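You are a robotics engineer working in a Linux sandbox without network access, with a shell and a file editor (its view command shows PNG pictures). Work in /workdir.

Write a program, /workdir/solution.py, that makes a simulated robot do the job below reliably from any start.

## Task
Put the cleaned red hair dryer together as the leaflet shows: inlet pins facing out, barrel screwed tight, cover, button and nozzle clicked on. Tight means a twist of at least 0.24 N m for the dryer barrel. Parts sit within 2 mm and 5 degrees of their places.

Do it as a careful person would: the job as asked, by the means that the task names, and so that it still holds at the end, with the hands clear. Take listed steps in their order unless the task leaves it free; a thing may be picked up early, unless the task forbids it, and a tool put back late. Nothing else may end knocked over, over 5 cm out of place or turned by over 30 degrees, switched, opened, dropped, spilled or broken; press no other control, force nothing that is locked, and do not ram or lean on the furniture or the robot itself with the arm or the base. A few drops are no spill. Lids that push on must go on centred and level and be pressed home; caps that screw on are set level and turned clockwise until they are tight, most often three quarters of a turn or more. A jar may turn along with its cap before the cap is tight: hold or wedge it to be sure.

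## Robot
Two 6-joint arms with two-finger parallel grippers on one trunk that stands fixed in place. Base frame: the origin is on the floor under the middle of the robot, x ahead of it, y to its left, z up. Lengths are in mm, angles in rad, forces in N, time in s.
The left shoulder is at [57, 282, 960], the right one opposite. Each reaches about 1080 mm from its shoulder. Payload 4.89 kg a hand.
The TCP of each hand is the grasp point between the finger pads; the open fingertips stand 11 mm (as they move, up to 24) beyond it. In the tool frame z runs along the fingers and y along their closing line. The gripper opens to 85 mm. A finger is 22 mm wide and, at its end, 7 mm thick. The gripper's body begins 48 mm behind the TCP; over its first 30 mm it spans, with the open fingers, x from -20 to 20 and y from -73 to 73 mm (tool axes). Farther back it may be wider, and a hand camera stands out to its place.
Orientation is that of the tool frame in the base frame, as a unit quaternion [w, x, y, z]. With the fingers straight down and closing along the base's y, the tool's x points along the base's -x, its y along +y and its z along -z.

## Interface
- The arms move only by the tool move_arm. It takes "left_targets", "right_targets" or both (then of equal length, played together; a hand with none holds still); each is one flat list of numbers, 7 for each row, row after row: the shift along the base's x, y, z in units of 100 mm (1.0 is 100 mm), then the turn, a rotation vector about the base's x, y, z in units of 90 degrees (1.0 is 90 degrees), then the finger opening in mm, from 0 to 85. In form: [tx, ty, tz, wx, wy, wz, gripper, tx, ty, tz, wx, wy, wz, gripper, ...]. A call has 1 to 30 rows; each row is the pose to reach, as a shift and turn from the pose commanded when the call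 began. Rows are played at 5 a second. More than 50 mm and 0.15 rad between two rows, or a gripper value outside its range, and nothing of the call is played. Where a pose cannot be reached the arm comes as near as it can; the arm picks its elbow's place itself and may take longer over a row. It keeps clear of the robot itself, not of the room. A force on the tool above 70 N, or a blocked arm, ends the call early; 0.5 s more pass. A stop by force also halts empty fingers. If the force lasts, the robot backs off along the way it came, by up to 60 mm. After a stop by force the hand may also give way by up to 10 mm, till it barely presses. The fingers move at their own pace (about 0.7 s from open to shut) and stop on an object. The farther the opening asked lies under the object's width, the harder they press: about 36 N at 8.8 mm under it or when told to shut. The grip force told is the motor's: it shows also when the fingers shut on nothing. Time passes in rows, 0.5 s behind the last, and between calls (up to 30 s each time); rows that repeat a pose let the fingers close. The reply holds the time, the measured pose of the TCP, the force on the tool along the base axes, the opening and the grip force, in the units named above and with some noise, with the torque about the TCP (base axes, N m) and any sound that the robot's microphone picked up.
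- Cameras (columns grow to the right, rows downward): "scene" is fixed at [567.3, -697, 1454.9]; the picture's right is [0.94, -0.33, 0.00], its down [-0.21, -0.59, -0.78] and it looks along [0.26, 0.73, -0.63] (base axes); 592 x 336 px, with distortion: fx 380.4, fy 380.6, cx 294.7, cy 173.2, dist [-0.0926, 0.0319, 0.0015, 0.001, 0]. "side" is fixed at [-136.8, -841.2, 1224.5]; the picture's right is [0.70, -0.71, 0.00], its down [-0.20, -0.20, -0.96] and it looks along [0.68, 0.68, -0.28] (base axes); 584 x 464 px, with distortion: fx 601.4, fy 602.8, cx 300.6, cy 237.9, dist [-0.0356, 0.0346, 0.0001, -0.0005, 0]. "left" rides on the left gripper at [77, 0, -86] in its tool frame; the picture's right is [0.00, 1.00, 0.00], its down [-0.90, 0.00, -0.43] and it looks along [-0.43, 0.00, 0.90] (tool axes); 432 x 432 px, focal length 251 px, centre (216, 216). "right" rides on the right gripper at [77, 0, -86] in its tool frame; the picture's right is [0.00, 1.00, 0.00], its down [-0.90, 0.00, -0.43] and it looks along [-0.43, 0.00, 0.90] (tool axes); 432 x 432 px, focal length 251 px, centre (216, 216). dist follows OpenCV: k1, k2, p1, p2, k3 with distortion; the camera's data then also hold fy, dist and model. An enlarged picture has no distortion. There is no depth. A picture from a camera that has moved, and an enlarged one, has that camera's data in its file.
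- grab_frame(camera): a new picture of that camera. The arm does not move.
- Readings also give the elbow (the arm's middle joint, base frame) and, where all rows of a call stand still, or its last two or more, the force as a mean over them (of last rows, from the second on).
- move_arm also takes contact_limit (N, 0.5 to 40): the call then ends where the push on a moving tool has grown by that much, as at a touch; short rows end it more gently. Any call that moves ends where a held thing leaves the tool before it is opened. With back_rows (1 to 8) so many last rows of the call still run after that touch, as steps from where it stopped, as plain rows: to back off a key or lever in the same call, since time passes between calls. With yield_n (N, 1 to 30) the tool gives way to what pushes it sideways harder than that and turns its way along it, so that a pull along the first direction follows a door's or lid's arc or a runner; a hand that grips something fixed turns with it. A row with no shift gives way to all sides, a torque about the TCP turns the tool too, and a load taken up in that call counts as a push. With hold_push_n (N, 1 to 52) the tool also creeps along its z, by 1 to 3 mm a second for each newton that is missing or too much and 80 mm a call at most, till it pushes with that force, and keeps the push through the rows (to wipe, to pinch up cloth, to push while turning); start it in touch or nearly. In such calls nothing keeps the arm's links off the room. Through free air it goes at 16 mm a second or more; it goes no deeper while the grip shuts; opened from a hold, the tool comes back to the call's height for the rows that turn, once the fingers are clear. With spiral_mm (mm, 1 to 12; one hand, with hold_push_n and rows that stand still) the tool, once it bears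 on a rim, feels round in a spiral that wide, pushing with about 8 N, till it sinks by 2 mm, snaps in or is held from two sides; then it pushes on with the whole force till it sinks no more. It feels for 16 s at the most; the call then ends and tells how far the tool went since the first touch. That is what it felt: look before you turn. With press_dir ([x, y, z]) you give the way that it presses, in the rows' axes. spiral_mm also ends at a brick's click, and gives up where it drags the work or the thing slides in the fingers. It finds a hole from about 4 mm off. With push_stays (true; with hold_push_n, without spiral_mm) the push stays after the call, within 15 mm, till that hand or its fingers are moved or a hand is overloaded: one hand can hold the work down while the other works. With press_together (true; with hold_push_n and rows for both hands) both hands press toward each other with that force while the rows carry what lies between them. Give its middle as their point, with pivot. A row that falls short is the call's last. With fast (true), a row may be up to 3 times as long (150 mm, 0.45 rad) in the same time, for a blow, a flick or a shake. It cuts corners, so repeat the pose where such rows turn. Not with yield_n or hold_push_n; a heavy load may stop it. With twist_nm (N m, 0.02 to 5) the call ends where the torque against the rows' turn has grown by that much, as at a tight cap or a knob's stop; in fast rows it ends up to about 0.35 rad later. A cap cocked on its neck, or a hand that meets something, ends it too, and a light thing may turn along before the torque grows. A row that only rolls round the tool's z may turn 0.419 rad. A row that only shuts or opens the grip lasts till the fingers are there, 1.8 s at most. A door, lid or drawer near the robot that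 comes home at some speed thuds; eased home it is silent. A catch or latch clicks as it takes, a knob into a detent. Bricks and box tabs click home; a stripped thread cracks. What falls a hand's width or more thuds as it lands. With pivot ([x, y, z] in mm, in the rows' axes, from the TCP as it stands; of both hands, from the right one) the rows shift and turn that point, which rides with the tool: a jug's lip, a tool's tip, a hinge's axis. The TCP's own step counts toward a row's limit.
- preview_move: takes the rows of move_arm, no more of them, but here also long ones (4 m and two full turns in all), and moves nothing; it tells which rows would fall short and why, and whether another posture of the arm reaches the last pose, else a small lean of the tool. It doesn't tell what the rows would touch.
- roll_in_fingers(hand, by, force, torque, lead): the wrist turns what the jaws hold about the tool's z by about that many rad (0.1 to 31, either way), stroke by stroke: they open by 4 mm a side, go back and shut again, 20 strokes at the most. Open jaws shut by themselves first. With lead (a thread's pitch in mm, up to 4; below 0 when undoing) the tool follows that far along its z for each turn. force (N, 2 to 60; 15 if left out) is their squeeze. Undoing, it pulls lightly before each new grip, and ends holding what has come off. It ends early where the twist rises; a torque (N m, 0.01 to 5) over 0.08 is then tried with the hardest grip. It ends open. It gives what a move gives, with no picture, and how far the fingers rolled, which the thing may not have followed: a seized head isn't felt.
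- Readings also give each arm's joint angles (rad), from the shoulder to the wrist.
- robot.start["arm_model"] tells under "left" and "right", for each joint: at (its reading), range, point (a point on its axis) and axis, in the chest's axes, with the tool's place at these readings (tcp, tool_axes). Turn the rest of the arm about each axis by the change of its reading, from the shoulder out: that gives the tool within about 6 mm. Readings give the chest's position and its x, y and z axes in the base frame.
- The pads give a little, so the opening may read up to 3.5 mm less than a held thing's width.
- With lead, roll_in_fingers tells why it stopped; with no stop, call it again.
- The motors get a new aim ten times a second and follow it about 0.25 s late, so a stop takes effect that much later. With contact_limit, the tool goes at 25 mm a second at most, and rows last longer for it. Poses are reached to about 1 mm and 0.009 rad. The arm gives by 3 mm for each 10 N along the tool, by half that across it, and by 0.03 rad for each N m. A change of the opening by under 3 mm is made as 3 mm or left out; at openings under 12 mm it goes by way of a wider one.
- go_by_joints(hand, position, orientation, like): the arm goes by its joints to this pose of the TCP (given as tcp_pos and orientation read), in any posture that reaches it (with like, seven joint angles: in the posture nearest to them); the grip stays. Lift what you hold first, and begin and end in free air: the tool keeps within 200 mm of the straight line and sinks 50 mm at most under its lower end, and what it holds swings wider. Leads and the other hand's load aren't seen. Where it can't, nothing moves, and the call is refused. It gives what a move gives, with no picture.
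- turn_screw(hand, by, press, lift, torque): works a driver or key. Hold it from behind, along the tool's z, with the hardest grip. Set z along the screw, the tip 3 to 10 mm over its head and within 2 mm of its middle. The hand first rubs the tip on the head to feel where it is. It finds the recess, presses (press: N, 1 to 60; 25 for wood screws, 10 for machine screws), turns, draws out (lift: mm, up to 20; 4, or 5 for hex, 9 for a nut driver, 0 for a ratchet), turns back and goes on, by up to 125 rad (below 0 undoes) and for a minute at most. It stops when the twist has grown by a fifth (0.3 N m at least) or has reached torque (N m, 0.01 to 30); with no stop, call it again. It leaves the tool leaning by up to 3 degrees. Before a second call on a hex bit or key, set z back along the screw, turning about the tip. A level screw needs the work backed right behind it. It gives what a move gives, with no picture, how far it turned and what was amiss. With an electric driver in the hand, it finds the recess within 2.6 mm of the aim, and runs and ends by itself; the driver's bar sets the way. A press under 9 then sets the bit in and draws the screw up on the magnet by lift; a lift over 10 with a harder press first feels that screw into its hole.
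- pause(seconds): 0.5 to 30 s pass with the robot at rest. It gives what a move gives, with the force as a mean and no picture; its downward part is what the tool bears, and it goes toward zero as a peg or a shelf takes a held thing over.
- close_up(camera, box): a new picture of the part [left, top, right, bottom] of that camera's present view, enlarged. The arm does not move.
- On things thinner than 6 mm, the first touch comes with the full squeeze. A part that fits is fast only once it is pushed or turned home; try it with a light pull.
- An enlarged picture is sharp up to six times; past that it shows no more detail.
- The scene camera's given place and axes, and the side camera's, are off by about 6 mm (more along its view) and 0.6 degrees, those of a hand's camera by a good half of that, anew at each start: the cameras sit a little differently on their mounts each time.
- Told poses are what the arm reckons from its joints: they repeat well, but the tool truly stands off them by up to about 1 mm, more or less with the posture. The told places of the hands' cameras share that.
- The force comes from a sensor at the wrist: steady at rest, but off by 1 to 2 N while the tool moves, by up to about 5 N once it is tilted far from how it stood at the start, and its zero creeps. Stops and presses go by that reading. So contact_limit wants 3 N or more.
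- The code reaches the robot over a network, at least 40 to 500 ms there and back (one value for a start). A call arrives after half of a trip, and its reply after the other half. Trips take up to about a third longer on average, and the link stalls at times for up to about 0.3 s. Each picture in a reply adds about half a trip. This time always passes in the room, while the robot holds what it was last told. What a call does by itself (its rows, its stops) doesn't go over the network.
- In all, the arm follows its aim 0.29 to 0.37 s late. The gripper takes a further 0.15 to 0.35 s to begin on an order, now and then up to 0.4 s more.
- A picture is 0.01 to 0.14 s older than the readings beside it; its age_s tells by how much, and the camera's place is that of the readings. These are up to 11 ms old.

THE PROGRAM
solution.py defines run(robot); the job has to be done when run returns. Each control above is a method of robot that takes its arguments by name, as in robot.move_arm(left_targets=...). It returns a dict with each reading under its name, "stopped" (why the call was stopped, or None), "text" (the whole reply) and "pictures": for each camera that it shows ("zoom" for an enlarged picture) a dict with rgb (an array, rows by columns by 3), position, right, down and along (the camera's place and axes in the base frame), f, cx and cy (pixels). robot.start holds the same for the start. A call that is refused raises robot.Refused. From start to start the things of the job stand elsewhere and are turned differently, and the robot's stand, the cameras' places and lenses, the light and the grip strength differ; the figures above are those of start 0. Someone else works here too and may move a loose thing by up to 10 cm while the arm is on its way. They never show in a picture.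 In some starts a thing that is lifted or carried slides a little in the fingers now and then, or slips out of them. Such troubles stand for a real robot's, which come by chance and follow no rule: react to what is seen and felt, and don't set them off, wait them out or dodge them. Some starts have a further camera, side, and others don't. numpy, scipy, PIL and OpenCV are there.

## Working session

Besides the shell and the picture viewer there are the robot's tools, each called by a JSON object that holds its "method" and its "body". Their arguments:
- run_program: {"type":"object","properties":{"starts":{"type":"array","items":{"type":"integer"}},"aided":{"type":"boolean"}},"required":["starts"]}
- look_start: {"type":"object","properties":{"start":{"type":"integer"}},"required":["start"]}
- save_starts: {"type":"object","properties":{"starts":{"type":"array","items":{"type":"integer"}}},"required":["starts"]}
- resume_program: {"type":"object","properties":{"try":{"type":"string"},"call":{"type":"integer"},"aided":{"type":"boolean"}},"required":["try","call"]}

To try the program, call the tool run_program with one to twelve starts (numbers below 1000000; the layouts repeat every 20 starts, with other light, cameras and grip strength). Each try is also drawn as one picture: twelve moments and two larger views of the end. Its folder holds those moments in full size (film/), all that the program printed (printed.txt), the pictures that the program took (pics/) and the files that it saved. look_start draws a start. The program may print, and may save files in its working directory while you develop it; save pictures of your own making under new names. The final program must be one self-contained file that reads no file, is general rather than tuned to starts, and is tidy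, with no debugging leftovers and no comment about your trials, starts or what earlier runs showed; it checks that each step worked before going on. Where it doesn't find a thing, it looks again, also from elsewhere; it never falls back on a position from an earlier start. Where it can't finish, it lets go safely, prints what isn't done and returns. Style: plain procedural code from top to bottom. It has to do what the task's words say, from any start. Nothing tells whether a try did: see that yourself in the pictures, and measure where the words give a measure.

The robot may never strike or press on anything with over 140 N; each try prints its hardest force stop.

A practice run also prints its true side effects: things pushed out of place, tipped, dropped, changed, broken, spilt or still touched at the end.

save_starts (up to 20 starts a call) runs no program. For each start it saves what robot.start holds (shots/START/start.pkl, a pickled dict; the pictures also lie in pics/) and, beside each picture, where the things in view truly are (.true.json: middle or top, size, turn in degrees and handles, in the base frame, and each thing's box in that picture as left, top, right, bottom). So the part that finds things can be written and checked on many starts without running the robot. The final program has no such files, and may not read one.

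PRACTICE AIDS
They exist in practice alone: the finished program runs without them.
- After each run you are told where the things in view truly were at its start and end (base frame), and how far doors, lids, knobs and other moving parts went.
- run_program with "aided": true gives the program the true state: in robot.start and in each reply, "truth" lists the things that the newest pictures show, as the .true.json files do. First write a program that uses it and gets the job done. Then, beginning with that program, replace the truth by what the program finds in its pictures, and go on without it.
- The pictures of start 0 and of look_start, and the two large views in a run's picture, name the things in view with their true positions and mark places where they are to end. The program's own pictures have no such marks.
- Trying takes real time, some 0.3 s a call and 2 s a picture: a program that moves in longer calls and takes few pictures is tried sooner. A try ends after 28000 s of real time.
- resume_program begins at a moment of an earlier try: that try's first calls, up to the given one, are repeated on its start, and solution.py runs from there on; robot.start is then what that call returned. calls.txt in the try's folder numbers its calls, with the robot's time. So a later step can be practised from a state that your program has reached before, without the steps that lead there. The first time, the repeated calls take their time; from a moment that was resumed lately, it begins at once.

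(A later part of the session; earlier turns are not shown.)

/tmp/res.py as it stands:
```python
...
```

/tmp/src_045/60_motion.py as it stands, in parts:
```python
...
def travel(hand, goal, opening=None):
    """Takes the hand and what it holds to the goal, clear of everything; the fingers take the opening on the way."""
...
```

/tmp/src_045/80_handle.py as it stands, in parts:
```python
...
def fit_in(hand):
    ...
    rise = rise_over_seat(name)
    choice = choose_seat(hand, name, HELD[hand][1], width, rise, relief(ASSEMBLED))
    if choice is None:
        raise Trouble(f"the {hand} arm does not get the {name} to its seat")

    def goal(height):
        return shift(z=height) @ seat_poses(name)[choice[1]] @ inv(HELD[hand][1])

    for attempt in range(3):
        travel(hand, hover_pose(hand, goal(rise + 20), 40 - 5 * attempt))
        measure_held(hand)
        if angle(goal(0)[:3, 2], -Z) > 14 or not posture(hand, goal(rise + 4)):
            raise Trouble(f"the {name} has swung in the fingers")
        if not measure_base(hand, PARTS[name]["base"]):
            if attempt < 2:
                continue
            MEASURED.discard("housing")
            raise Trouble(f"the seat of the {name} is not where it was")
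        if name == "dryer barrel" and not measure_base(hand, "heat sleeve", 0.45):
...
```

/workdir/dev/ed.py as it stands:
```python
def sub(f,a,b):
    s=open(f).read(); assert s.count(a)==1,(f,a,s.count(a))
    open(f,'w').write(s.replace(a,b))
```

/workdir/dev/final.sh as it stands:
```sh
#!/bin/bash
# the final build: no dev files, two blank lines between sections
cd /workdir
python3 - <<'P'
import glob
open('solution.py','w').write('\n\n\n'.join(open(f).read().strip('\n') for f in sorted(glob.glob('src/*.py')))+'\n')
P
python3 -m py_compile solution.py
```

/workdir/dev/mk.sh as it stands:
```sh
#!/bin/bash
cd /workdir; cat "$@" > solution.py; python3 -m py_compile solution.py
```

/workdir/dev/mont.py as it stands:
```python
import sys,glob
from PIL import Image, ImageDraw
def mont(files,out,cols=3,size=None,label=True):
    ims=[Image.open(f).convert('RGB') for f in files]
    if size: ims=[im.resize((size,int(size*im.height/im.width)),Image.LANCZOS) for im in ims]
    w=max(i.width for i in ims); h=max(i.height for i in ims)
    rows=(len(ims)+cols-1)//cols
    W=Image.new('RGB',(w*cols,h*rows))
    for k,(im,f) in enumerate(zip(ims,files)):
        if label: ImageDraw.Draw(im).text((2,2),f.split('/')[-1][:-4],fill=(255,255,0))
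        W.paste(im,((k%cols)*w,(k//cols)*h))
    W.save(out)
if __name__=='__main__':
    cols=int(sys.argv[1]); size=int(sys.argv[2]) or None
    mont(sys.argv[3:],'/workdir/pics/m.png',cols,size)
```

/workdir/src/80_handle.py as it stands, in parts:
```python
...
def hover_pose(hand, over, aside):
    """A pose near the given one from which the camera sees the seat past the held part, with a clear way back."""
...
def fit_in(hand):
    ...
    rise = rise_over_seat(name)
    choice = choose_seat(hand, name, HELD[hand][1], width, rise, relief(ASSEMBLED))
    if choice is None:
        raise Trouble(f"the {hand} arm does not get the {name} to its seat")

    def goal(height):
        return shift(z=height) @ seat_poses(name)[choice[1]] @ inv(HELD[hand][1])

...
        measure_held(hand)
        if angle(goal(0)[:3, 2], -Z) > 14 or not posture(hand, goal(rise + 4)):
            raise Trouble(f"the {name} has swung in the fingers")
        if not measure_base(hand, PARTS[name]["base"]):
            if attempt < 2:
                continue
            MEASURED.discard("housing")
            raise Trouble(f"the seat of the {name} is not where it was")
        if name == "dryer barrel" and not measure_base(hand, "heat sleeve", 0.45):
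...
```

```bash
cd /workdir && cut -c1-170 runs/050_start354/log.txt; echo "RESUME=('/workdir/runs/042_start348/ck175.pkl.gz',175); UNTIL='cool button'" > /tmp/res.py; dev/mk.sh src/*.py dev/log.py /tmp/res.py
```

```text
154   321 == cool button
159   330  pose cool button [ 827.8 -193.8  751.5] z[ 0. -0.  1.] y-6.9 0.68
159   330  sign [ 0. -0.  1.] 0.012
159   330  take cool button right w 14 open 28 tool [ 827.8 -193.8  779.1] z[-0.  0. -1.] y-176.9 rest None cost 1.2
162   336   take sees [ 827.7 -193.7  751.5] z[-0.  0.  1.] y-7.0 0.6
164   340   feel 4.0 short -0.3  F [ 0.9 -0.1 -0.1]
168   349  held [ 0.5  0.1 26.1] z[ 0.01 -0.01 -1.  ] y-169.8 moved [ 0.4  0.1 -1.1] 0.6 sure 0.49 w 14.0
169   349  measure_base sees handle cover [789.8  73.  782.3] z[0. 0. 1.] y-89.6 True 0.63
171   353  feel 4.0 short 5.0 [57.05 -0.07 43.94] F [ 0.7 -0.6  0.8]
172   356     ! move_arm  heard snap
172   356  feel 40 short 13.0 [57.44 -0.07 41.94] F [-4.  -3.4 22.5]
177   364   feel 4.0 short 4.8  F [ 1.  -0.6  0.6]
178   365  touch 0 excess -0.22
179   367 empty right False 0.0
182   375 END 3.899346261
```

{"method": "resume_program", "body": {"try": "042_start348", "call": 175}}

```text
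start 348: the program ran to its end; ended at 405 s after 37 calls; force stops 0; side effects: none; picture: runs/051_start348/film.png
truly, at the start (base frame, mm): lint filter middle [700.0, 162.0, 747.0], turned 11.0 degrees; hair guard middle [772.0, 456.0, 757.0], turned 153.0 degrees; fan wheel middle [899.0, 457.0, 762.0], turned 80.0 degrees; dryer motor middle [945.0, 300.0, 770.0], turned -168.0 degrees; heater coil middle [864.0, 237.0, 785.0], turned -161.0 degrees; heat sleeve middle [885.0, 161.0, 787.0], turned 160.0 degrees; front grille middle [929.0, -37.0, 762.0], turned 106.0 degrees; heat switch middle [914.0, -271.0, 758.0], turned -23.0 degrees; fan switch middle [857.0, -102.0, 770.0], turned 32.0 degrees; cord inlet middle [833.0, -165.0, 765.0], turned 136.0 degrees; dryer barrel middle [913.0, 80.0, 803.0], turned -90.0 degrees; dryer nozzle middle [689.0, -139.0, 773.0], turned -95.0 degrees; handle cover middle [842.0, -262.0, 757.0], turned -68.0 degrees; cool button middle [926.0, -132.0, 758.0], turned -156.0 degrees; dryer housing middle [790.0, 111.0, 781.0], turned -90.0 degrees; dryer board middle [845.0, 125.0, 759.0], turned -90.0 degrees
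truly, at the end (base frame, mm): lint filter middle [700.0, 162.0, 747.0], turned 11.0 degrees; hair guard middle [772.0, 456.0, 757.0], turned 153.0 degrees; fan wheel middle [899.0, 457.0, 762.0], turned 80.0 degrees; dryer motor middle [945.0, 300.0, 770.0], turned -168.0 degrees; heater coil middle [864.0, 237.0, 785.0], turned -161.0 degrees; heat sleeve middle [885.0, 161.0, 787.0], turned 160.0 degrees; front grille middle [929.0, -37.0, 762.0], turned 106.0 degrees; heat switch middle [791.0, 95.0, 782.0], turned 90.0 degrees; fan switch middle [791.0, 63.0, 782.0], turned 90.0 degrees; cord inlet middle [791.0, 28.0, 777.0], turned -90.0 degrees; dryer barrel middle [913.0, 80.0, 803.0], turned -90.0 degrees; dryer nozzle middle [689.0, -139.0, 773.0], turned -95.0 degrees; handle cover middle [791.0, 73.0, 792.0], turned -90.0 degrees; cool button middle [790.0, 118.0, 800.0], turned -28.0 degrees
```

```bash
cd /workdir && cut -c1-170 runs/051_start348/log.txt; echo "RESUME=('/workdir/runs/041_start342/ck152.pkl.gz',152); UNTIL='cool button'" > /tmp/res.py; dev/mk.sh src/*.py dev/log.py /tmp/res.py
```

```text
175   336 == cool button
180   345  pose cool button [683.4  -3.4 739.2] z[ 0. -0.  1.] y-4.1 0.7
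180   345  sign [ 0. -0.  1.] 0.006
180   345  take cool button left w 14 open 28 tool [683.4  -3.4 766.8] z[-0.  0. -1.] y155.9 rest None cost 0.4
184   359   take sees [682.9  -3.1 738.4] z[0. 0. 1.] y-3.3 0.59
186   363   feel 4.0 short 0.1  F [-0.1  0.2  0.3]
191   372  held [ 0.2 -0.  26.1] z[ 0.01  0.   -1.  ] y160.1 moved [ 0.7 -0.  -1.4] 0.8 sure 0.48 w 13.7
192   372  measure_base sees handle cover [790.2  72.2 782.1] z[ 0. -0.  1.] y-89.7 True 0.6
194   377  feel 4.0 short 4.1 [56.34 -0.47 43.04] F [-0.1  0.3  0.9]
195   379  feel 40 short 10.9 [56.75  0.17 39.84] F [-5.8  1.9 22.6]
200   386   feel 4.0 short 5.2  F [-0.5  0.5  0.6]
201   387  touch 0 excess 0.23
204   391   feel 4.0 short 5.2  F [-0.5  0.4  1.3]
205   394     ! move_arm  heard snap
207   396   feel 4.0 short 4.1  F [-1.8  1.   3.8]
208   397  touch 30 excess -0.97
208   397 empty left False 0.0
212   405 END 3.979283217
```

{"method": "resume_program", "body": {"try": "041_start342", "call": 152}}

```text
start 342: the program ran to its end; ended at 344 s after 38 calls; force stops 0; side effects: none; picture: runs/052_start342/film.png
truly, at the start (base frame, mm): lint filter middle [723.0, 174.0, 757.0], turned -115.0 degrees; hair guard middle [810.0, 318.0, 757.0], turned 2.0 degrees; fan wheel middle [873.0, 395.0, 757.0], turned -84.0 degrees; dryer motor middle [909.0, 243.0, 770.0], turned 100.0 degrees; heater coil middle [857.0, 156.0, 785.0], turned -175.0 degrees; heat sleeve middle [881.0, 77.0, 787.0], turned -176.0 degrees; front grille middle [905.0, -112.0, 762.0], turned -90.0 degrees; heat switch middle [760.0, -150.0, 770.0], turned -90.0 degrees; fan switch middle [697.0, -180.0, 758.0], turned -3.0 degrees; cord inlet middle [721.0, -354.0, 753.0], turned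 126.0 degrees; dryer barrel middle [913.0, -20.0, 803.0], turned -90.0 degrees; dryer nozzle middle [846.0, -376.0, 773.0], turned 80.0 degrees; handle cover middle [825.0, -220.0, 761.0], turned -90.0 degrees; cool button middle [938.0, -315.0, 758.0], turned 18.0 degrees; dryer housing middle [790.0, 11.0, 781.0], turned -90.0 degrees
truly, at the end (base frame, mm): lint filter middle [723.0, 174.0, 757.0], turned -115.0 degrees; hair guard middle [810.0, 318.0, 757.0], turned 2.0 degrees; fan wheel middle [873.0, 395.0, 757.0], turned -84.0 degrees; dryer motor middle [909.0, 243.0, 770.0], turned 100.0 degrees; heater coil middle [857.0, 156.0, 785.0], turned -175.0 degrees; heat sleeve middle [881.0, 77.0, 787.0], turned -176.0 degrees; front grille middle [905.0, -112.0, 762.0], turned -90.0 degrees; heat switch middle [791.0, -5.0, 782.0], turned -90.0 degrees; fan switch middle [791.0, -36.0, 782.0], turned 90.0 degrees; cord inlet middle [791.0, -71.0, 777.0], turned -90.0 degrees; dryer barrel middle [913.0, -20.0, 803.0], turned -90.0 degrees; dryer nozzle middle [846.0, -376.0, 773.0], turned 80.0 degrees; handle cover middle [791.0, -27.0, 792.0], turned -90.0 degrees; cool button middle [791.0, 18.0, 800.0], turned 113.0 degrees
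```

```bash
cd /workdir && cut -c1-170 runs/052_start342/log.txt; dev/final.sh; python3 dev/mont.py 3 432 $(for r in 050_start354 051_start348 052_start342; do ls runs/$r/o*_pre.jpg | tail -1; done)
```

```text
152   276 == cool button
157   286  pose cool button [ 937.6 -315.4  750.9] z[ 0. -0.  1.] y-4.8 0.63
157   286  sign [ 0. -0.  1.] 0.013
157   286  take cool button right w 14 open 28 tool [ 937.6 -315.4  778.5] z[-0.  0. -1.] y175.2 rest None cost 0.4
160   293   take sees [ 937.7 -315.4  751. ] z[-0. -0.  1.] y-4.7 0.55
162   297   feel 4.0 short -0.0  F [-0.1 -0.1 -0.1]
167   308  held [ 0.6 -0.  24.5] z[-0.01 -0.   -1.  ] y-179.7 moved [ 0.2 -0.  -3.1] 0.5 sure 0.43 w 13.6
168   308  measure_base sees handle cover [790.1 -26.9 781.4] z[ 0. -0.  1.] y-90.0 True 0.48
170   312  feel 4.0 short 6.7 [56.11  0.15 45.58] F [ 0.6 -0.8  0.1]
171   312  held [ 0.8 -0.  24.3] z[-0.03 -0.   -1.  ] y-179.7 moved [ 0.2 -0.  -0.2] 0.9 sure 0.41 w 13.6
172   314  feel 12 short 4.9 [56.57  0.52 43.81] F [-2.5 -3.8  8. ]
173   316  feel 40 short 14.2 [56.53  0.89 43.11] F [-5.2 -3.5 24.6]
178   323   feel 4.0 short 6.2  F [-0.4 -0.1  2.1]
179   324  touch 0 excess 1.2
182   329   feel 4.0 short 6.1  F [-0.3 -0.7  1.3]
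183   331     ! move_arm  heard snap
185   334   feel 4.0 short 5.1  F [-3.  -0.6  4.2]
186   335  touch 30 excess -0.0
187   336 empty right False 0.0
190   344 END 4.354303834
```

View /workdir/pics/m.png

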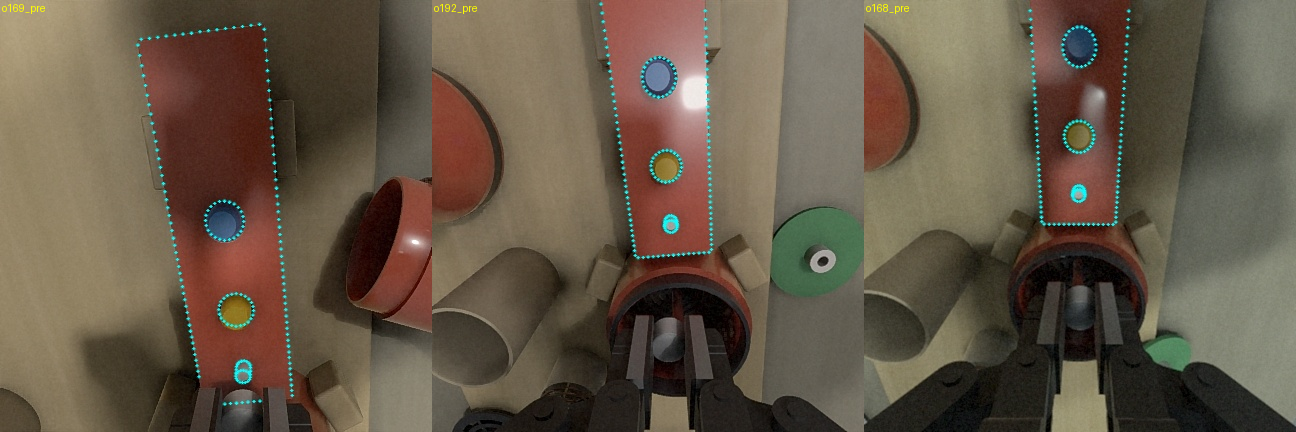

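```bash
cd /workdir && python3 - <<'P'
exec(open('dev/ed.py').read())
sub('src/80_handle.py','''    for attempt in range(3):
        travel(hand, hover_pose(hand, goal(rise + 20), 40 - 5 * attempt))
''','''    asides = (0, 5, 10) if name == "cool button" else (40, 35, 30)  # farther back it would hang over the open body
    for attempt, aside in enumerate(asides):
        travel(hand, hover_pose(hand, goal(rise + 20), aside))
''')
P
echo "RESUME=('/workdir/runs/041_start342/ck152.pkl.gz',152); UNTIL='cool button'" > /tmp/res.py; dev/mk.sh src/*.py dev/log.py /tmp/res.py
```

```text
(no output)
```

{"method": "resume_program", "body": {"try": "041_start342", "call": 152}}

```text
start 342: the program ran to its end; ended at 341 s after 35 calls; force stops 0; side effects: none; picture: runs/053_start342/film.png
truly, at the start (base frame, mm): lint filter middle [723.0, 174.0, 757.0], turned -115.0 degrees; hair guard middle [810.0, 318.0, 757.0], turned 2.0 degrees; fan wheel middle [873.0, 395.0, 757.0], turned -84.0 degrees; dryer motor middle [909.0, 243.0, 770.0], turned 100.0 degrees; heater coil middle [857.0, 156.0, 785.0], turned -175.0 degrees; heat sleeve middle [881.0, 77.0, 787.0], turned -176.0 degrees; front grille middle [905.0, -112.0, 762.0], turned -90.0 degrees; heat switch middle [760.0, -150.0, 770.0], turned -90.0 degrees; fan switch middle [697.0, -180.0, 758.0], turned -3.0 degrees; cord inlet middle [721.0, -354.0, 753.0], turned 126.0 degrees; dryer barrel middle [913.0, -20.0, 803.0], turned -90.0 degrees; dryer nozzle middle [846.0, -376.0, 773.0], turned 80.0 degrees; handle cover middle [825.0, -220.0, 761.0], turned -90.0 degrees; cool button middle [938.0, -315.0, 758.0], turned 18.0 degrees; dryer housing middle [790.0, 11.0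, 781.0], turned -90.0 degrees
truly, at the end (base frame, mm): lint filter middle [723.0, 174.0, 757.0], turned -115.0 degrees; hair guard middle [810.0, 318.0, 757.0], turned 2.0 degrees; fan wheel middle [873.0, 395.0, 757.0], turned -84.0 degrees; dryer motor middle [909.0, 243.0, 770.0], turned 100.0 degrees; heater coil middle [857.0, 156.0, 785.0], turned -175.0 degrees; heat sleeve middle [881.0, 77.0, 787.0], turned -176.0 degrees; front grille middle [905.0, -112.0, 762.0], turned -90.0 degrees; heat switch middle [791.0, -5.0, 782.0], turned -90.0 degrees; fan switch middle [791.0, -36.0, 782.0], turned 90.0 degrees; cord inlet middle [791.0, -71.0, 777.0], turned -90.0 degrees; dryer barrel middle [913.0, -20.0, 803.0], turned -90.0 degrees; dryer nozzle middle [846.0, -376.0, 773.0], turned 80.0 degrees; handle cover middle [791.0, -27.0, 792.0], turned -90.0 degrees; cool button middle [791.0, 18.0, 800.0], turned 112.0 degrees
```

```bash
cd /workdir && cut -c1-170 runs/053_start342/log.txt; echo "RESUME=('/workdir/runs/042_start348/ck175.pkl.gz',175); UNTIL='cool button'" > /tmp/res.py; dev/mk.sh src/*.py dev/log.py /tmp/res.py
```

```text
152   276 == cool button
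157   287  pose cool button [ 937.7 -315.5  751. ] z[ 0. -0.  1.] y-1.9 0.63
157   287  sign [ 0. -0.  1.] 0.016
157   287  take cool button right w 14 open 28 tool [ 937.7 -315.5  778.6] z[-0.  0. -1.] y178.1 rest None cost 0.4
160   295   take sees [ 937.7 -315.5  751.1] z[-0.  0.  1.] y-2.0 0.56
162   298   feel 4.0 short -0.1  F [-0.3  0.   0.9]
166   308  held [ 0.3 -0.1 24.7] z[-0.01 -0.   -1.  ] y-179.9 moved [-0.1 -0.1 -2.8] 0.5 sure 0.4 w 13.6
167   308  measure_base sees handle cover [790.4 -27.3 781.5] z[0. 0. 1.] y-90.2 True 0.61
169   312  feel 4.0 short 4.8 [56.31  0.2  43.66] F [0.1 0.2 1.9]
170   314  feel 40 short 13.3 [55.88  0.64 42.16] F [-6.4 -3.  25.5]
175   321   feel 4.0 short 6.2  F [-0.1 -0.3  1.4]
176   322  touch 0 excess 1.2
179   327   feel 4.0 short 6.3  F [-0.5  0.   1. ]
180   329     ! move_arm  heard snap
182   332   feel 4.0 short 4.9  F [-1.2 -1.   4.4]
183   333  touch 30 excess -0.1
184   334 empty right False 0.0
187   341 END 5.645358404
```

{"method": "resume_program", "body": {"try": "042_start348", "call": 175}}

```text
start 348: the program ran to its end; ended at 405 s after 36 calls; force stops 0; side effects: none; picture: runs/054_start348/film.png
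truly, at the start (base frame, mm): lint filter middle [700.0, 162.0, 747.0], turned 11.0 degrees; hair guard middle [772.0, 456.0, 757.0], turned 153.0 degrees; fan wheel middle [899.0, 457.0, 762.0], turned 80.0 degrees; dryer motor middle [945.0, 300.0, 770.0], turned -168.0 degrees; heater coil middle [864.0, 237.0, 785.0], turned -161.0 degrees; heat sleeve middle [885.0, 161.0, 787.0], turned 160.0 degrees; front grille middle [929.0, -37.0, 762.0], turned 106.0 degrees; heat switch middle [914.0, -271.0, 758.0], turned -23.0 degrees; fan switch middle [857.0, -102.0, 770.0], turned 32.0 degrees; cord inlet middle [833.0, -165.0, 765.0], turned 136.0 degrees; dryer barrel middle [913.0, 80.0, 803.0], turned -90.0 degrees; dryer nozzle middle [689.0, -139.0, 773.0], turned -95.0 degrees; handle cover middle [842.0, -262.0, 757.0], turned -68.0 degrees; cool button middle [926.0, -132.0, 758.0], turned -156.0 degrees; dryer housing middle [790.0, 111.0, 781.0], turned -90.0 degrees; dryer board middle [845.0, 125.0, 759.0], turned -90.0 degrees
truly, at the end (base frame, mm): lint filter middle [700.0, 162.0, 747.0], turned 11.0 degrees; hair guard middle [772.0, 456.0, 757.0], turned 153.0 degrees; fan wheel middle [899.0, 457.0, 762.0], turned 80.0 degrees; dryer motor middle [945.0, 300.0, 770.0], turned -168.0 degrees; heater coil middle [864.0, 237.0, 785.0], turned -161.0 degrees; heat sleeve middle [885.0, 161.0, 787.0], turned 160.0 degrees; front grille middle [929.0, -37.0, 762.0], turned 106.0 degrees; heat switch middle [791.0, 95.0, 782.0], turned 90.0 degrees; fan switch middle [791.0, 64.0, 782.0], turned 90.0 degrees; cord inlet middle [791.0, 28.0, 777.0], turned -90.0 degrees; dryer barrel middle [913.0, 80.0, 803.0], turned -90.0 degrees; dryer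 nozzle middle [689.0, -139.0, 773.0], turned -95.0 degrees; handle cover middle [791.0, 73.0, 792.0], turned -90.0 degrees; cool button middle [790.0, 118.0, 800.0], turned -29.0 degrees
```

```bash
cd /workdir && cut -c1-170 runs/054_start348/log.txt; dev/final.sh; awk 'length>120' solution.py | wc -l; python3 dev/mont.py 2 432 $(for r in 053_start342 054_start348; do ls runs/$r/o*_pre.jpg | tail -1; done)
```

```text
175   336 == cool button
180   345  pose cool button [683.4  -3.2 739.1] z[ 0. -0.  1.] y-3.2 0.66
180   345  sign [ 0. -0.  1.] 0.007
180   345  take cool button left w 14 open 28 tool [683.4  -3.2 766.7] z[-0.  0. -1.] y156.8 rest None cost 0.4
184   360   take sees [683.1  -3.  738.5] z[ 0. -0.  1.] y-2.8 0.6
186   364   feel 4.0 short -0.3  F [-0.2  0.6  0.4]
190   372  held [ 0.6  0.  25.8] z[ 0.01 -0.   -1.  ] y160.1 moved [ 0.9  0.  -1.3] 0.6 sure 0.47 w 13.7
191   372  measure_base sees handle cover [790.2  72.6 782. ] z[ 0. -0.  1.] y-89.6 True 0.68
193   376  feel 4.0 short 4.1 [56.57 -0.46 42.96] F [-0.1  0.   0.9]
194   379  feel 40 short 11.3 [56.55  0.09 40.16] F [-3.5  0.6 22.8]
199   386   feel 4.0 short 5.2  F [-0.4  0.4  1.2]
200   387  touch 0 excess 0.23
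203   391   feel 4.0 short 5.1  F [-0.4  0.4  1.5]
204   394     ! move_arm  heard snap
206   396   feel 4.0 short 4.2  F [-1.6  1.2  2.3]
207   397  touch 30 excess -0.97
207   397 empty left False 0.0
211   405 END 6.161590857
0
```

View /workdir/pics/m.png

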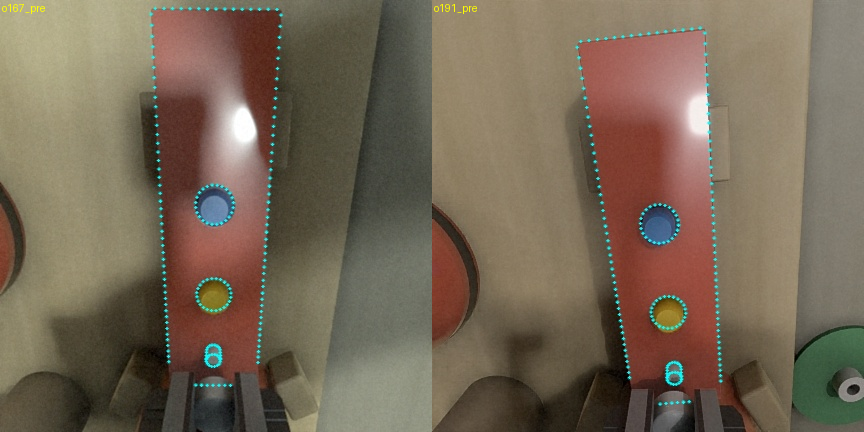

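```bash
cd /workdir && dev/final.sh && rm -rf /tmp/src_055 && cp -r src /tmp/src_055 && md5sum solution.py && wc -l solution.py && grep -nE "RESUME|pickle|open\(|imwrite|truth" solution.py; awk 'length>120' solution.py | wc -l; python3 -m pyflakes solution.py 2>&1 | head -5
```

```text
6002550d16479aa557496093e9ed0384  solution.py
2185 solution.py
0
python3.13: No module named pyflakes
```

{"method": "run_program", "body": {"starts": [388,374,375,376,424]}}

```text
start 388: the program ran to its end; ended at 953 s after 463 calls; force stops 0; side effects: none; picture: runs/055_start388/film.png
truly, at the start (base frame, mm): lint filter middle [700.0, 162.0, 747.0], turned 11.0 degrees; hair guard middle [772.0, 456.0, 757.0], turned 153.0 degrees; fan wheel middle [899.0, 457.0, 762.0], turned 80.0 degrees; dryer motor middle [945.0, 300.0, 770.0], turned -168.0 degrees; heater coil middle [864.0, 237.0, 785.0], turned -161.0 degrees; heat sleeve middle [885.0, 161.0, 787.0], turned 160.0 degrees; front grille middle [929.0, -37.0, 762.0], turned 106.0 degrees; heat switch middle [914.0, -271.0, 758.0], turned -23.0 degrees; fan switch middle [857.0, -102.0, 770.0], turned 32.0 degrees; cord inlet middle [833.0, -165.0, 765.0], turned 136.0 degrees; dryer barrel middle [913.0, 80.0, 803.0], turned -90.0 degrees; dryer nozzle middle [689.0, -139.0, 773.0], turned -95.0 degrees; handle cover middle [842.0, -262.0, 757.0], turned -68.0 degrees; cool button middle [926.0, -132.0, 758.0], turned -156.0 degrees; dryer housing middle [790.0, 111.0, 781.0], turned -90.0 degrees
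truly, at the end (base frame, mm): lint filter middle [791.0, 175.0, 763.0], turned 10.0 degrees; hair guard middle [791.0, 175.0, 776.0], turned 126.0 degrees; fan wheel middle [791.0, 175.0, 792.0], turned 67.0 degrees; dryer motor middle [791.0, 175.0, 822.0], turned -177.0 degrees; heater coil middle [791.0, 175.0, 845.0], turned -150.0 degrees; heat sleeve middle [791.0, 175.0, 847.0], turned 177.0 degrees; front grille middle [791.0, 175.0, 906.0], turned 123.0 degrees; heat switch middle [791.0, 95.0, 782.0], turned 90.0 degrees; fan switch middle [791.0, 64.0, 782.0], turned 90.0 degrees; cord inlet middle [790.0, 29.0, 777.0], turned -90.0 degrees; dryer barrel middle [791.0, 175.0, 851.0], turned 104.0 degrees; dryer nozzle middle [791.0, 175.0, 923.0], turned -89.0 degrees; handle cover middle [790.0, 73.0, 792.0], turned -90.0 degrees; cool button middle [790.0, 118.0, 800.0], turned -74.0 degrees
The hair dryer is put together.

start 374: the program ran to its end; ended at 1360 s after 582 calls; force stops 0; side effects: none; picture: runs/055_start374/film.png
truly, at the start (base frame, mm): lint filter middle [740.0, 308.0, 759.0], turned 35.0 degrees; hair guard middle [784.0, 528.0, 745.0], turned -23.0 degrees; fan wheel middle [934.0, 509.0, 750.0], turned 36.0 degrees; dryer motor middle [928.0, 383.0, 770.0], turned 31.0 degrees; heater coil middle [894.0, 280.0, 785.0], turned 113.0 degrees; heat sleeve middle [927.0, 162.0, 787.0], turned -17.0 degrees; front grille middle [905.0, -12.0, 762.0], turned -90.0 degrees; heat switch middle [872.0, -257.0, 758.0], turned 154.0 degrees; fan switch middle [685.0, -91.0, 758.0], turned 75.0 degrees; cord inlet middle [761.0, -249.0, 753.0], turned 43.0 degrees; dryer barrel middle [688.0, 91.0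, 777.0], turned 45.0 degrees; dryer nozzle middle [977.0, -219.0, 779.0], turned 103.0 degrees; handle cover middle [792.0, -43.0, 761.0], turned -162.0 degrees; cool button middle [828.0, -194.0, 758.0], turned -178.0 degrees; dryer housing middle [790.0, 111.0, 781.0], turned -90.0 degrees; yellow t-shirt middle [853.0, -435.0, 775.0], its own corners (two of the hem, then the upper outer ends) [[773.0, -429.0, 742.0], [852.0, -410.0, 741.0], [870.0, -534.0, 741.0], [793.0, -362.0, 743.0]], the middle of its top edge [946.0, -487.0, 742.0], 18% lying open
truly, at the end (base frame, mm): lint filter middle [791.0, 175.0, 763.0], turned 35.0 degrees; hair guard middle [790.0, 175.0, 776.0], turned -47.0 degrees; fan wheel middle [790.0, 175.0, 792.0], turned 17.0 degrees; dryer motor middle [790.0, 175.0, 822.0], turned 21.0 degrees; heater coil middle [790.0, 175.0, 845.0], turned 105.0 degrees; heat sleeve middle [790.0, 175.0, 847.0], turned -18.0 degrees; front grille middle [790.0, 175.0, 906.0], turned -68.0 degrees; heat switch middle [790.0, 95.0, 782.0], turned -90.0 degrees; fan switch middle [790.0, 63.0, 782.0], turned 90.0 degrees; cord inlet middle [790.0, 28.0, 777.0], turned -90.0 degrees; dryer barrel middle [790.0, 175.0, 851.0], turned -17.0 degrees; dryer nozzle middle [790.0, 175.0, 923.0], turned 90.0 degrees; handle cover middle [790.0, 73.0, 792.0], turned -90.0 degrees; cool button middle [790.0, 118.0, 800.0], turned -32.0 degrees
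the cool button has swung in the fingers
the left arm was stopped: stopped in row 5 (left hand): the held thing left the tool; the commanded pose is now the measured one
The hair dryer is put together.

start 375: the program ran to its end; ended at 1383 s after 598 calls; force stops 0; side effects: none; picture: runs/055_start375/film.png
truly, at the start (base frame, mm): lint filter middle [774.0, 210.0, 759.0], turned -170.0 degrees; hair guard middle [783.0, 354.0, 757.0], turned -5.0 degrees; fan wheel middle [868.0, 404.0, 750.0], turned -156.0 degrees; dryer motor middle [888.0, 234.0, 770.0], turned -93.0 degrees; heater coil middle [913.0, 145.0, 785.0], turned -90.0 degrees; heat sleeve middle [913.0, 72.0, 787.0], turned -90.0 degrees; front grille middle [905.0, -112.0, 762.0], turned -90.0 degrees; heat switch middle [1001.0, -163.0, 754.0], turned 109.0 degrees; fan switch middle [866.0, -376.0, 758.0], turned -179.0 degrees; cord inlet middle [701.0, -296.0, 753.0], turned -119.0 degrees; dryer barrel middle [886.0, -34.0, 784.0], turned -85.0 degrees; dryer nozzle middle [697.0, -228.0, 773.0], turned 72.0 degrees; handle cover middle [991.0, -272.0, 749.0], turned -96.0 degrees; cool button middle [854.0, -228.0, 758.0], turned -15.0 degrees; dryer housing middle [790.0, 11.0, 781.0], turned -90.0 degrees
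truly, at the end (base frame, mm): lint filter middle [790.0, 75.0, 763.0], turned -169.0 degrees; hair guard middle [790.0, 75.0, 776.0], turned -21.0 degrees; fan wheel middle [789.0, 75.0, 792.0], turned 141.0 degrees; dryer motor middle [790.0, 75.0, 822.0], turned -93.0 degrees; heater coil middle [790.0, 75.0, 845.0], turned -61.0 degrees; heat sleeve middle [789.0, 75.0, 847.0], turned -75.0 degrees; front grille middle [789.0, 75.0, 906.0], turned -98.0 degrees; heat switch middle [790.0, -5.0, 782.0], turned -90.0 degrees; fan switch middle [790.0, -37.0, 782.0], turned -90.0 degrees; cord inlet middle [790.0, -72.0, 777.0], turned -90.0 degrees; dryer barrel middle [790.0, 75.0, 851.0], turned 32.0 degrees; dryer nozzle middle [790.0, 75.0, 923.0], turned 90.0 degrees; handle cover middle [790.0, -27.0, 792.0], turned -90.0 degrees; cool button middle [790.0, 18.0, 800.0], turned 64.0 degrees
the fan switch is no longer under the fingers
The hair dryer is put together.

start 376: the program ran to its end; ended at 1289 s after 540 calls; force stops 0; side effects: none; picture: runs/055_start376/film.png
truly, at the start (base frame, mm): lint filter middle [741.0, 289.0, 759.0], turned -105.0 degrees; hair guard middle [807.0, 492.0, 753.0], turned -3.0 degrees; fan wheel middle [878.0, 415.0, 762.0], turned -84.0 degrees; dryer motor middle [905.0, 330.0, 770.0], turned -90.0 degrees; heater coil middle [949.0, 174.0, 785.0], turned 9.0 degrees; heat sleeve middle [878.0, 164.0, 787.0], turned -113.0 degrees; front grille middle [905.0, -12.0, 762.0], turned -90.0 degrees; heat switch middle [983.0, -147.0, 758.0], turned -78.0 degrees; fan switch middle [826.0, -83.0, 770.0], turned 73.0 degrees; cord inlet middle [819.0, -175.0, 765.0], turned 148.0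 degrees; dryer barrel middle [913.0, 80.0, 803.0], turned -90.0 degrees; dryer nozzle middle [833.0, -264.0, 773.0], turned 23.0 degrees; handle cover middle [690.0, -87.0, 749.0], turned -70.0 degrees; cool button middle [882.0, -157.0, 758.0], turned -12.0 degrees; dryer housing middle [790.0, 111.0, 781.0], turned -90.0 degrees; dryer board middle [845.0, 125.0, 759.0], turned -90.0 degrees
truly, at the end (base frame, mm): lint filter middle [791.0, 175.0, 763.0], turned -109.0 degrees; hair guard middle [791.0, 176.0, 776.0], turned -94.0 degrees; fan wheel middle [790.0, 176.0, 792.0], turned -104.0 degrees; dryer motor middle [790.0, 176.0, 822.0], turned -89.0 degrees; heater coil middle [790.0, 176.0, 845.0], turned 0.0 degrees; heat sleeve middle [790.0, 176.0, 847.0], turned -108.0 degrees; front grille middle [790.0, 175.0, 906.0], turned -68.0 degrees; heat switch middle [791.0, 95.0, 782.0], turned -90.0 degrees; fan switch middle [791.0, 64.0, 782.0], turned 90.0 degrees; cord inlet middle [791.0, 29.0, 777.0], turned -90.0 degrees; dryer barrel middle [790.0, 175.0, 851.0], turned 91.0 degrees; dryer nozzle middle [790.0, 175.0, 923.0], turned -90.0 degrees; handle cover middle [791.0, 73.0, 792.0], turned -90.0 degrees; cool button middle [791.0, 118.0, 800.0], turned 111.0 degrees
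The hair dryer is put together.

start 424: the program ran to its end; ended at 1264 s after 578 calls; force stops 0; side effects: none; picture: runs/055_start424/film.png
truly, at the start (base frame, mm): lint filter middle [692.0, 190.0, 747.0], turned -1.0 degrees; hair guard middle [785.0, 382.0, 757.0], turned 28.0 degrees; fan wheel middle [966.0, 381.0, 761.0], turned 69.0 degrees; dryer motor middle [820.0, 214.0, 770.0], turned -2.0 degrees; heater coil middle [924.0, 234.0, 785.0], turned -74.0 degrees; heat sleeve middle [939.0, 153.0, 787.0], turned -163.0 degrees; front grille middle [937.0, -64.0, 762.0], turned -52.0 degrees; heat switch middle [784.0, -101.0, 770.0], turned -179.0 degrees; fan switch middle [854.0, -322.0, 758.0], turned -3.0 degrees; cord inlet middle [933.0, -248.0, 765.0], turned -14.0 degrees; dryer barrel middle [913.0, 30.0, 803.0], turned -90.0 degrees; dryer nozzle middle [819.0, -164.0, 785.0], turned -170.0 degrees; handle cover middle [662.0, -92.0, 749.0], turned 81.0 degrees; cool button middle [774.0, -314.0, 747.0], turned -146.0 degrees; dryer housing middle [790.0, 61.0, 781.0], turned -90.0 degrees
truly, at the end (base frame, mm): lint filter middle [791.0, 125.0, 763.0], turned 1.0 degrees; hair guard middle [790.0, 125.0, 776.0], turned 20.0 degrees; fan wheel middle [790.0, 125.0, 792.0], turned 54.0 degrees; dryer motor middle [790.0, 125.0, 822.0], turned -39.0 degrees; heater coil middle [789.0, 125.0, 845.0], turned -61.0 degrees; heat sleeve middle [790.0, 125.0, 847.0], turned -161.0 degrees; front grille middle [790.0, 125.0, 906.0], turned -25.0 degrees; heat switch middle [791.0, 45.0, 782.0], turned -90.0 degrees; fan switch middle [791.0, 13.0, 782.0], turned 90.0 degrees; cord inlet middle [791.0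, -22.0, 777.0], turned -90.0 degrees; dryer barrel middle [790.0, 125.0, 851.0], turned 97.0 degrees; dryer nozzle middle [790.0, 125.0, 923.0], turned 91.0 degrees; handle cover middle [790.0, 23.0, 792.0], turned -90.0 degrees; cool button middle [791.0, 68.0, 800.0], turned 8.0 degrees
The hair dryer is put together.
```

```bash
cd /workdir && md5sum solution.py
```

```text
6002550d16479aa557496093e9ed0384  solution.py
```

{"method": "run_program", "body": {"starts": [377,379,380,385,447]}}

```text
start 377: the program ran to its end; ended at 1499 s after 671 calls; force stops 0; side effects: none; picture: runs/056_start377/film.png
truly, at the start (base frame, mm): lint filter middle [797.0, 282.0, 759.0], turned 178.0 degrees; hair guard middle [817.0, 385.0, 757.0], turned 59.0 degrees; fan wheel middle [979.0, 369.0, 757.0], turned -26.0 degrees; dryer motor middle [891.0, 278.0, 770.0], turned -79.0 degrees; heater coil middle [913.0, 195.0, 785.0], turned -90.0 degrees; heat sleeve middle [902.0, 114.0, 787.0], turned -155.0 degrees; front grille middle [917.0, -62.0, 762.0], turned -87.0 degrees; heat switch middle [875.0, -139.0, 770.0], turned 31.0 degrees; fan switch middle [689.0, -131.0, 758.0], turned 59.0 degrees; cord inlet middle [945.0, -209.0, 765.0], turned -57.0 degrees; dryer barrel middle [913.0, 30.0, 803.0], turned -90.0 degrees; dryer nozzle middle [953.0, -305.0, 773.0], turned 49.0 degrees; handle cover middle [819.0, -118.0, 761.0], turned 82.0 degrees; cool button middle [744.0, -288.0, 746.0], turned -86.0 degrees; dryer housing middle [790.0, 61.0, 781.0], turned -90.0 degrees; yellow t-shirt middle [853.0, -485.0, 775.0], its own corners (two of the hem, then the upper outer ends) [[773.0, -479.0, 742.0], [852.0, -460.0,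 741.0], [870.0, -584.0, 741.0], [793.0, -412.0, 743.0]], the middle of its top edge [946.0, -537.0, 742.0], 18% lying open
truly, at the end (base frame, mm): lint filter middle [790.0, 125.0, 763.0], turned 180.0 degrees; hair guard middle [790.0, 125.0, 776.0], turned 45.0 degrees; fan wheel middle [790.0, 126.0, 792.0], turned -20.0 degrees; dryer motor middle [790.0, 125.0, 822.0], turned -72.0 degrees; heater coil middle [790.0, 124.0, 845.0], turned -120.0 degrees; heat sleeve middle [790.0, 125.0, 847.0], turned -117.0 degrees; front grille middle [789.0, 125.0, 906.0], turned -177.0 degrees; heat switch middle [791.0, 45.0, 782.0], turned 90.0 degrees; fan switch middle [790.0, 14.0, 782.0], turned 90.0 degrees; cord inlet middle [791.0, -21.0, 777.0], turned -90.0 degrees; dryer barrel middle [790.0, 125.0, 851.0], turned 111.0 degrees; dryer nozzle middle [790.0, 125.0, 923.0], turned -90.0 degrees; handle cover middle [790.0, 23.0, 792.0], turned -90.0 degrees; cool button middle [790.0, 68.0, 800.0], turned -19.0 degrees
the right arm was stopped: stopped in row 22 (right hand): the held thing left the tool; the commanded pose is now the measured one
the left arm was stopped: stopped in row 4 (left hand): the held thing left the tool; the commanded pose is now the measured one
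the right arm has no clear way
The hair dryer is put together.

start 379: the program ran to its end; ended at 1374 s after 598 calls; force stops 0; side effects: none; picture: runs/056_start379/film.png
truly, at the start (base frame, mm): lint filter middle [716.0, 261.0, 755.0], turned 135.0 degrees; hair guard middle [834.0, 343.0, 757.0], turned 36.0 degrees; fan wheel middle [988.0, 404.0, 756.0], turned -88.0 degrees; dryer motor middle [938.0, 286.0, 770.0], turned 26.0 degrees; heater coil middle [913.0, 195.0, 785.0], turned -90.0 degrees; heat sleeve middle [698.0, -28.0, 775.0], turned 94.0 degrees; front grille middle [905.0, -62.0, 762.0], turned -90.0 degrees; heat switch middle [706.0, -92.0, 758.0], turned -23.0 degrees; fan switch middle [999.0, -223.0, 752.0], turned 10.0 degrees; cord inlet middle [748.0, -305.0, 753.0], turned 26.0 degrees; dryer barrel middle [652.0, 57.0, 772.0], turned -179.0 degrees; dryer nozzle middle [682.0, -167.0, 773.0], turned 129.0 degrees; handle cover middle [825.0, -170.0, 761.0], turned -90.0 degrees; cool button middle [804.0, -311.0, 746.0], turned 24.0 degrees; dryer housing middle [790.0, 61.0, 781.0], turned -90.0 degrees; dryer board middle [845.0, 75.0, 759.0], turned -90.0 degrees
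truly, at the end (base frame, mm): lint filter middle [790.0, 123.0, 763.0], turned 135.0 degrees; hair guard middle [791.0, 123.0, 776.0], turned 17.0 degrees; fan wheel middle [790.0, 123.0, 792.0], turned -101.0 degrees; dryer motor middle [790.0, 124.0, 822.0], turned 16.0 degrees; heater coil middle [789.0, 124.0, 845.0], turned -90.0 degrees; heat sleeve middle [790.0, 124.0, 847.0], turned 113.0 degrees; front grille middle [790.0, 124.0, 906.0], turned -54.0 degrees; heat switch middle [791.0, 44.0, 783.0], turned -90.0 degrees; fan switch middle [791.0, 11.0, 782.0], turned 90.0 degrees; cord inlet middle [791.0, -23.0, 777.0], turned -90.0 degrees; dryer barrel middle [790.0, 123.0, 851.0], turned -151.0 degrees; dryer nozzle middle [790.0, 123.0, 923.0], turned 90.0 degrees; handle cover middle [790.0, 21.0, 792.0], turned -90.0 degrees; cool button middle [791.0, 66.0, 800.0], turned 155.0 degrees
the right arm was stopped: stopped in row 3 (right hand): the held thing left the tool; the commanded pose is now the measured one
The hair dryer is put together.

start 380: the program ran to its end; ended at 1095 s after 536 calls; force stops 0; side effects: none; picture: runs/056_start380/film.png
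truly, at the start (base frame, mm): lint filter middle [691.0, 144.0, 747.0], turned 92.0 degrees; hair guard middle [809.0, 409.0, 757.0], turned 178.0 degrees; fan wheel middle [981.0, 462.0, 757.0], turned -42.0 degrees; dryer motor middle [905.0, 330.0, 770.0], turned -90.0 degrees; heater coil middle [883.0, 234.0, 785.0], turned -38.0 degrees; heat sleeve middle [918.0, 162.0, 787.0], turned -173.0 degrees; front grille middle [905.0, -12.0, 762.0], turned -90.0 degrees; heat switch middle [709.0, -111.0, 758.0], turned 39.0 degrees; fan switch middle [854.0, -57.0, 770.0], turned 0.0 degrees; cord inlet middle [850.0, -152.0, 765.0], turned 100.0 degrees; dryer barrel middle [913.0, 80.0, 803.0], turned -90.0 degrees; dryer nozzle middle [913.0, -103.0, 785.0], turned -90.0 degrees; handle cover middle [862.0, -263.0, 755.0], turned 26.0 degrees; cool button middle [697.0, -253.0, 746.0], turned 98.0 degrees; yellow t-shirt middle [853.0, -435.0, 775.0], its own corners (two of the hem, then the upper outer ends) [[773.0, -429.0, 742.0], [852.0, -410.0, 741.0], [870.0, -534.0, 741.0], [793.0, -362.0, 743.0]], the middle of its top edge [946.0, -487.0, 742.0], 18% lying open; dryer housing middle [790.0, 111.0, 781.0], turned -90.0 degrees
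truly, at the end (base frame, mm): lint filter middle [791.0, 175.0, 763.0], turned 92.0 degrees; hair guard middle [791.0, 175.0, 776.0], turned 170.0 degrees; fan wheel middle [791.0, 175.0, 792.0], turned -50.0 degrees; dryer motor middle [790.0, 175.0, 822.0], turned -99.0 degrees; heater coil middle [790.0, 175.0, 845.0], turned -30.0 degrees; heat sleeve middle [790.0, 175.0, 847.0], turned -134.0 degrees; front grille middle [790.0, 175.0, 906.0], turned -105.0 degrees; heat switch middle [790.0, 95.0, 782.0], turned -91.0 degrees; fan switch middle [791.0, 63.0, 782.0], turned 90.0 degrees; cord inlet middle [791.0, 28.0, 777.0], turned -90.0 degrees; dryer barrel middle [790.0, 175.0, 851.0], turned 93.0 degrees; dryer nozzle middle [790.0, 175.0, 924.0], turned -89.0 degrees; handle cover middle [790.0, 73.0, 792.0], turned -90.0 degrees; cool button middle [790.0, 118.0, 800.0], turned -166.0 degrees
the right arm was stopped: stopped in row 10 (right hand): the held thing left the tool; the commanded pose is now the measured one
The hair dryer is put together.

start 385: the program ran to its end; ended at 1315 s after 562 calls; force stops 0; side effects: none; picture: runs/056_start385/film.png
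truly, at the start (base frame, mm): lint filter middle [801.0, 284.0, 759.0], turned 156.0 degrees; hair guard middle [811.0, 437.0, 754.0], turned -99.0 degrees; fan wheel middle [932.0, 440.0, 758.0], turned 101.0 degrees; dryer motor middle [905.0, 280.0, 770.0], turned -90.0 degrees; heater coil middle [856.0, 209.0, 785.0], turned 88.0 degrees; heat sleeve middle [913.0, 122.0, 787.0], turned -90.0 degrees; front grille middle [905.0, -62.0, 762.0], turned -90.0 degrees; heat switch middle [944.0, -125.0, 770.0], turned 117.0 degrees; fan switch middle [910.0, -328.0, 758.0], turned -112.0 degrees; cord inlet middle [893.0, -295.0, 753.0], turned 161.0 degrees; dryer barrel middle [898.0, 37.0, 784.0], turned -2.0 degrees; dryer nozzle middle [999.0, -200.0, 773.0], turned -103.0 degrees; handle cover middle [666.0, -178.0, 749.0], turned -47.0 degrees; cool button middle [818.0, -308.0, 746.0], turned -49.0 degrees; dryer housing middle [790.0, 61.0, 781.0], turned -90.0 degrees
truly, at the end (base frame, mm): lint filter middle [790.0, 124.0, 763.0], turned 156.0 degrees; hair guard middle [790.0, 125.0, 776.0], turned 174.0 degrees; fan wheel middle [790.0, 124.0, 792.0], turned 17.0 degrees; dryer motor middle [790.0, 124.0, 822.0], turned -89.0 degrees; heater coil middle [790.0, 124.0, 845.0], turned 90.0 degrees; heat sleeve middle [790.0, 124.0, 847.0], turned -82.0 degrees; front grille middle [790.0, 124.0, 906.0], turned -56.0 degrees; heat switch middle [791.0, 44.0, 782.0], turned 90.0 degrees; fan switch middle [791.0, 12.0, 782.0], turned -90.0 degrees; cord inlet middle [791.0, -23.0, 777.0], turned -90.0 degrees; dryer barrel middle [790.0, 124.0, 851.0], turned 0.0 degrees; dryer nozzle middle [790.0, 124.0, 923.0], turned -89.0 degrees; handle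 cover middle [790.0, 22.0, 792.0], turned -90.0 degrees; cool button middle [791.0, 67.0, 800.0], turned 104.0 degrees
The hair dryer is put together.

start 447: the program ran to its end; ended at 1158 s after 525 calls; force stops 0; side effects: none; picture: runs/056_start447/film.png
truly, at the start (base frame, mm): lint filter middle [696.0, 181.0, 747.0], turned -76.0 degrees; hair guard middle [801.0, 315.0, 757.0], turned 28.0 degrees; fan wheel middle [897.0, 424.0, 750.0], turned 100.0 degrees; dryer motor middle [929.0, 251.0, 770.0], turned 17.0 degrees; heater coil middle [945.0, 140.0, 785.0], turned -173.0 degrees; heat sleeve middle [913.0, 72.0, 787.0], turned -90.0 degrees; front grille middle [899.0, -103.0, 762.0], turned -36.0 degrees; heat switch middle [705.0, -199.0, 758.0], turned 64.0 degrees; fan switch middle [908.0, -348.0, 758.0], turned -52.0 degrees; cord inlet middle [667.0, -260.0, 753.0], turned 174.0 degrees; dryer barrel middle [907.0, -5.0, 784.0], turned 177.0 degrees; dryer nozzle middle [980.0, -318.0, 779.0], turned 81.0 degrees; handle cover middle [825.0, -220.0, 761.0], turned -90.0 degrees; cool button middle [797.0, -370.0, 747.0], turned -15.0 degrees; dryer housing middle [790.0, 11.0, 781.0], turned -90.0 degrees
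truly, at the end (base frame, mm): lint filter middle [791.0, 74.0, 763.0], turned -78.0 degrees; hair guard middle [790.0, 74.0, 776.0], turned 24.0 degrees; fan wheel middle [790.0, 74.0, 792.0], turned 53.0 degrees; dryer motor middle [789.0, 74.0, 822.0], turned 18.0 degrees; heater coil middle [789.0, 74.0, 845.0], turned -119.0 degrees; heat sleeve middle [790.0, 74.0, 847.0], turned -74.0 degrees; front grille middle [790.0, 74.0, 906.0], turned -36.0 degrees; heat switch middle [791.0, -6.0, 782.0], turned 90.0 degrees; fan switch middle [791.0, -38.0, 783.0], turned 90.0 degrees; cord inlet middle [791.0, -73.0, 777.0], turned -90.0 degrees; dryer barrel middle [790.0, 74.0, 851.0], turned 40.0 degrees; dryer nozzle middle [790.0, 74.0, 923.0], turned 91.0 degrees; handle cover middle [790.0, -28.0, 792.0], turned -90.0 degrees; cool button middle [790.0, 17.0, 800.0], turned -15.0 degrees
The hair dryer is put together.
```

```bash
cd /workdir && md5sum solution.py runs/056_start377/solution.py runs/055_start388/solution.py && grep -c "held thing left" runs/05[56]_start*/printed.txt && python3 dev/mont.py 5 300 $(for r in runs/05[56]_start*; do ls $r/film/* | tail -1; done)
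```

```text
6002550d16479aa557496093e9ed0384  solution.py
6002550d16479aa557496093e9ed0384  runs/056_start377/solution.py
6002550d16479aa557496093e9ed0384  runs/055_start388/solution.py
runs/055_start374/printed.txt:1
runs/055_start375/printed.txt:0
runs/055_start376/printed.txt:0
runs/055_start388/printed.txt:0
runs/055_start424/printed.txt:0
runs/056_start377/printed.txt:2
runs/056_start379/printed.txt:1
runs/056_start380/printed.txt:1
runs/056_start385/printed.txt:0
runs/056_start447/printed.txt:0
```

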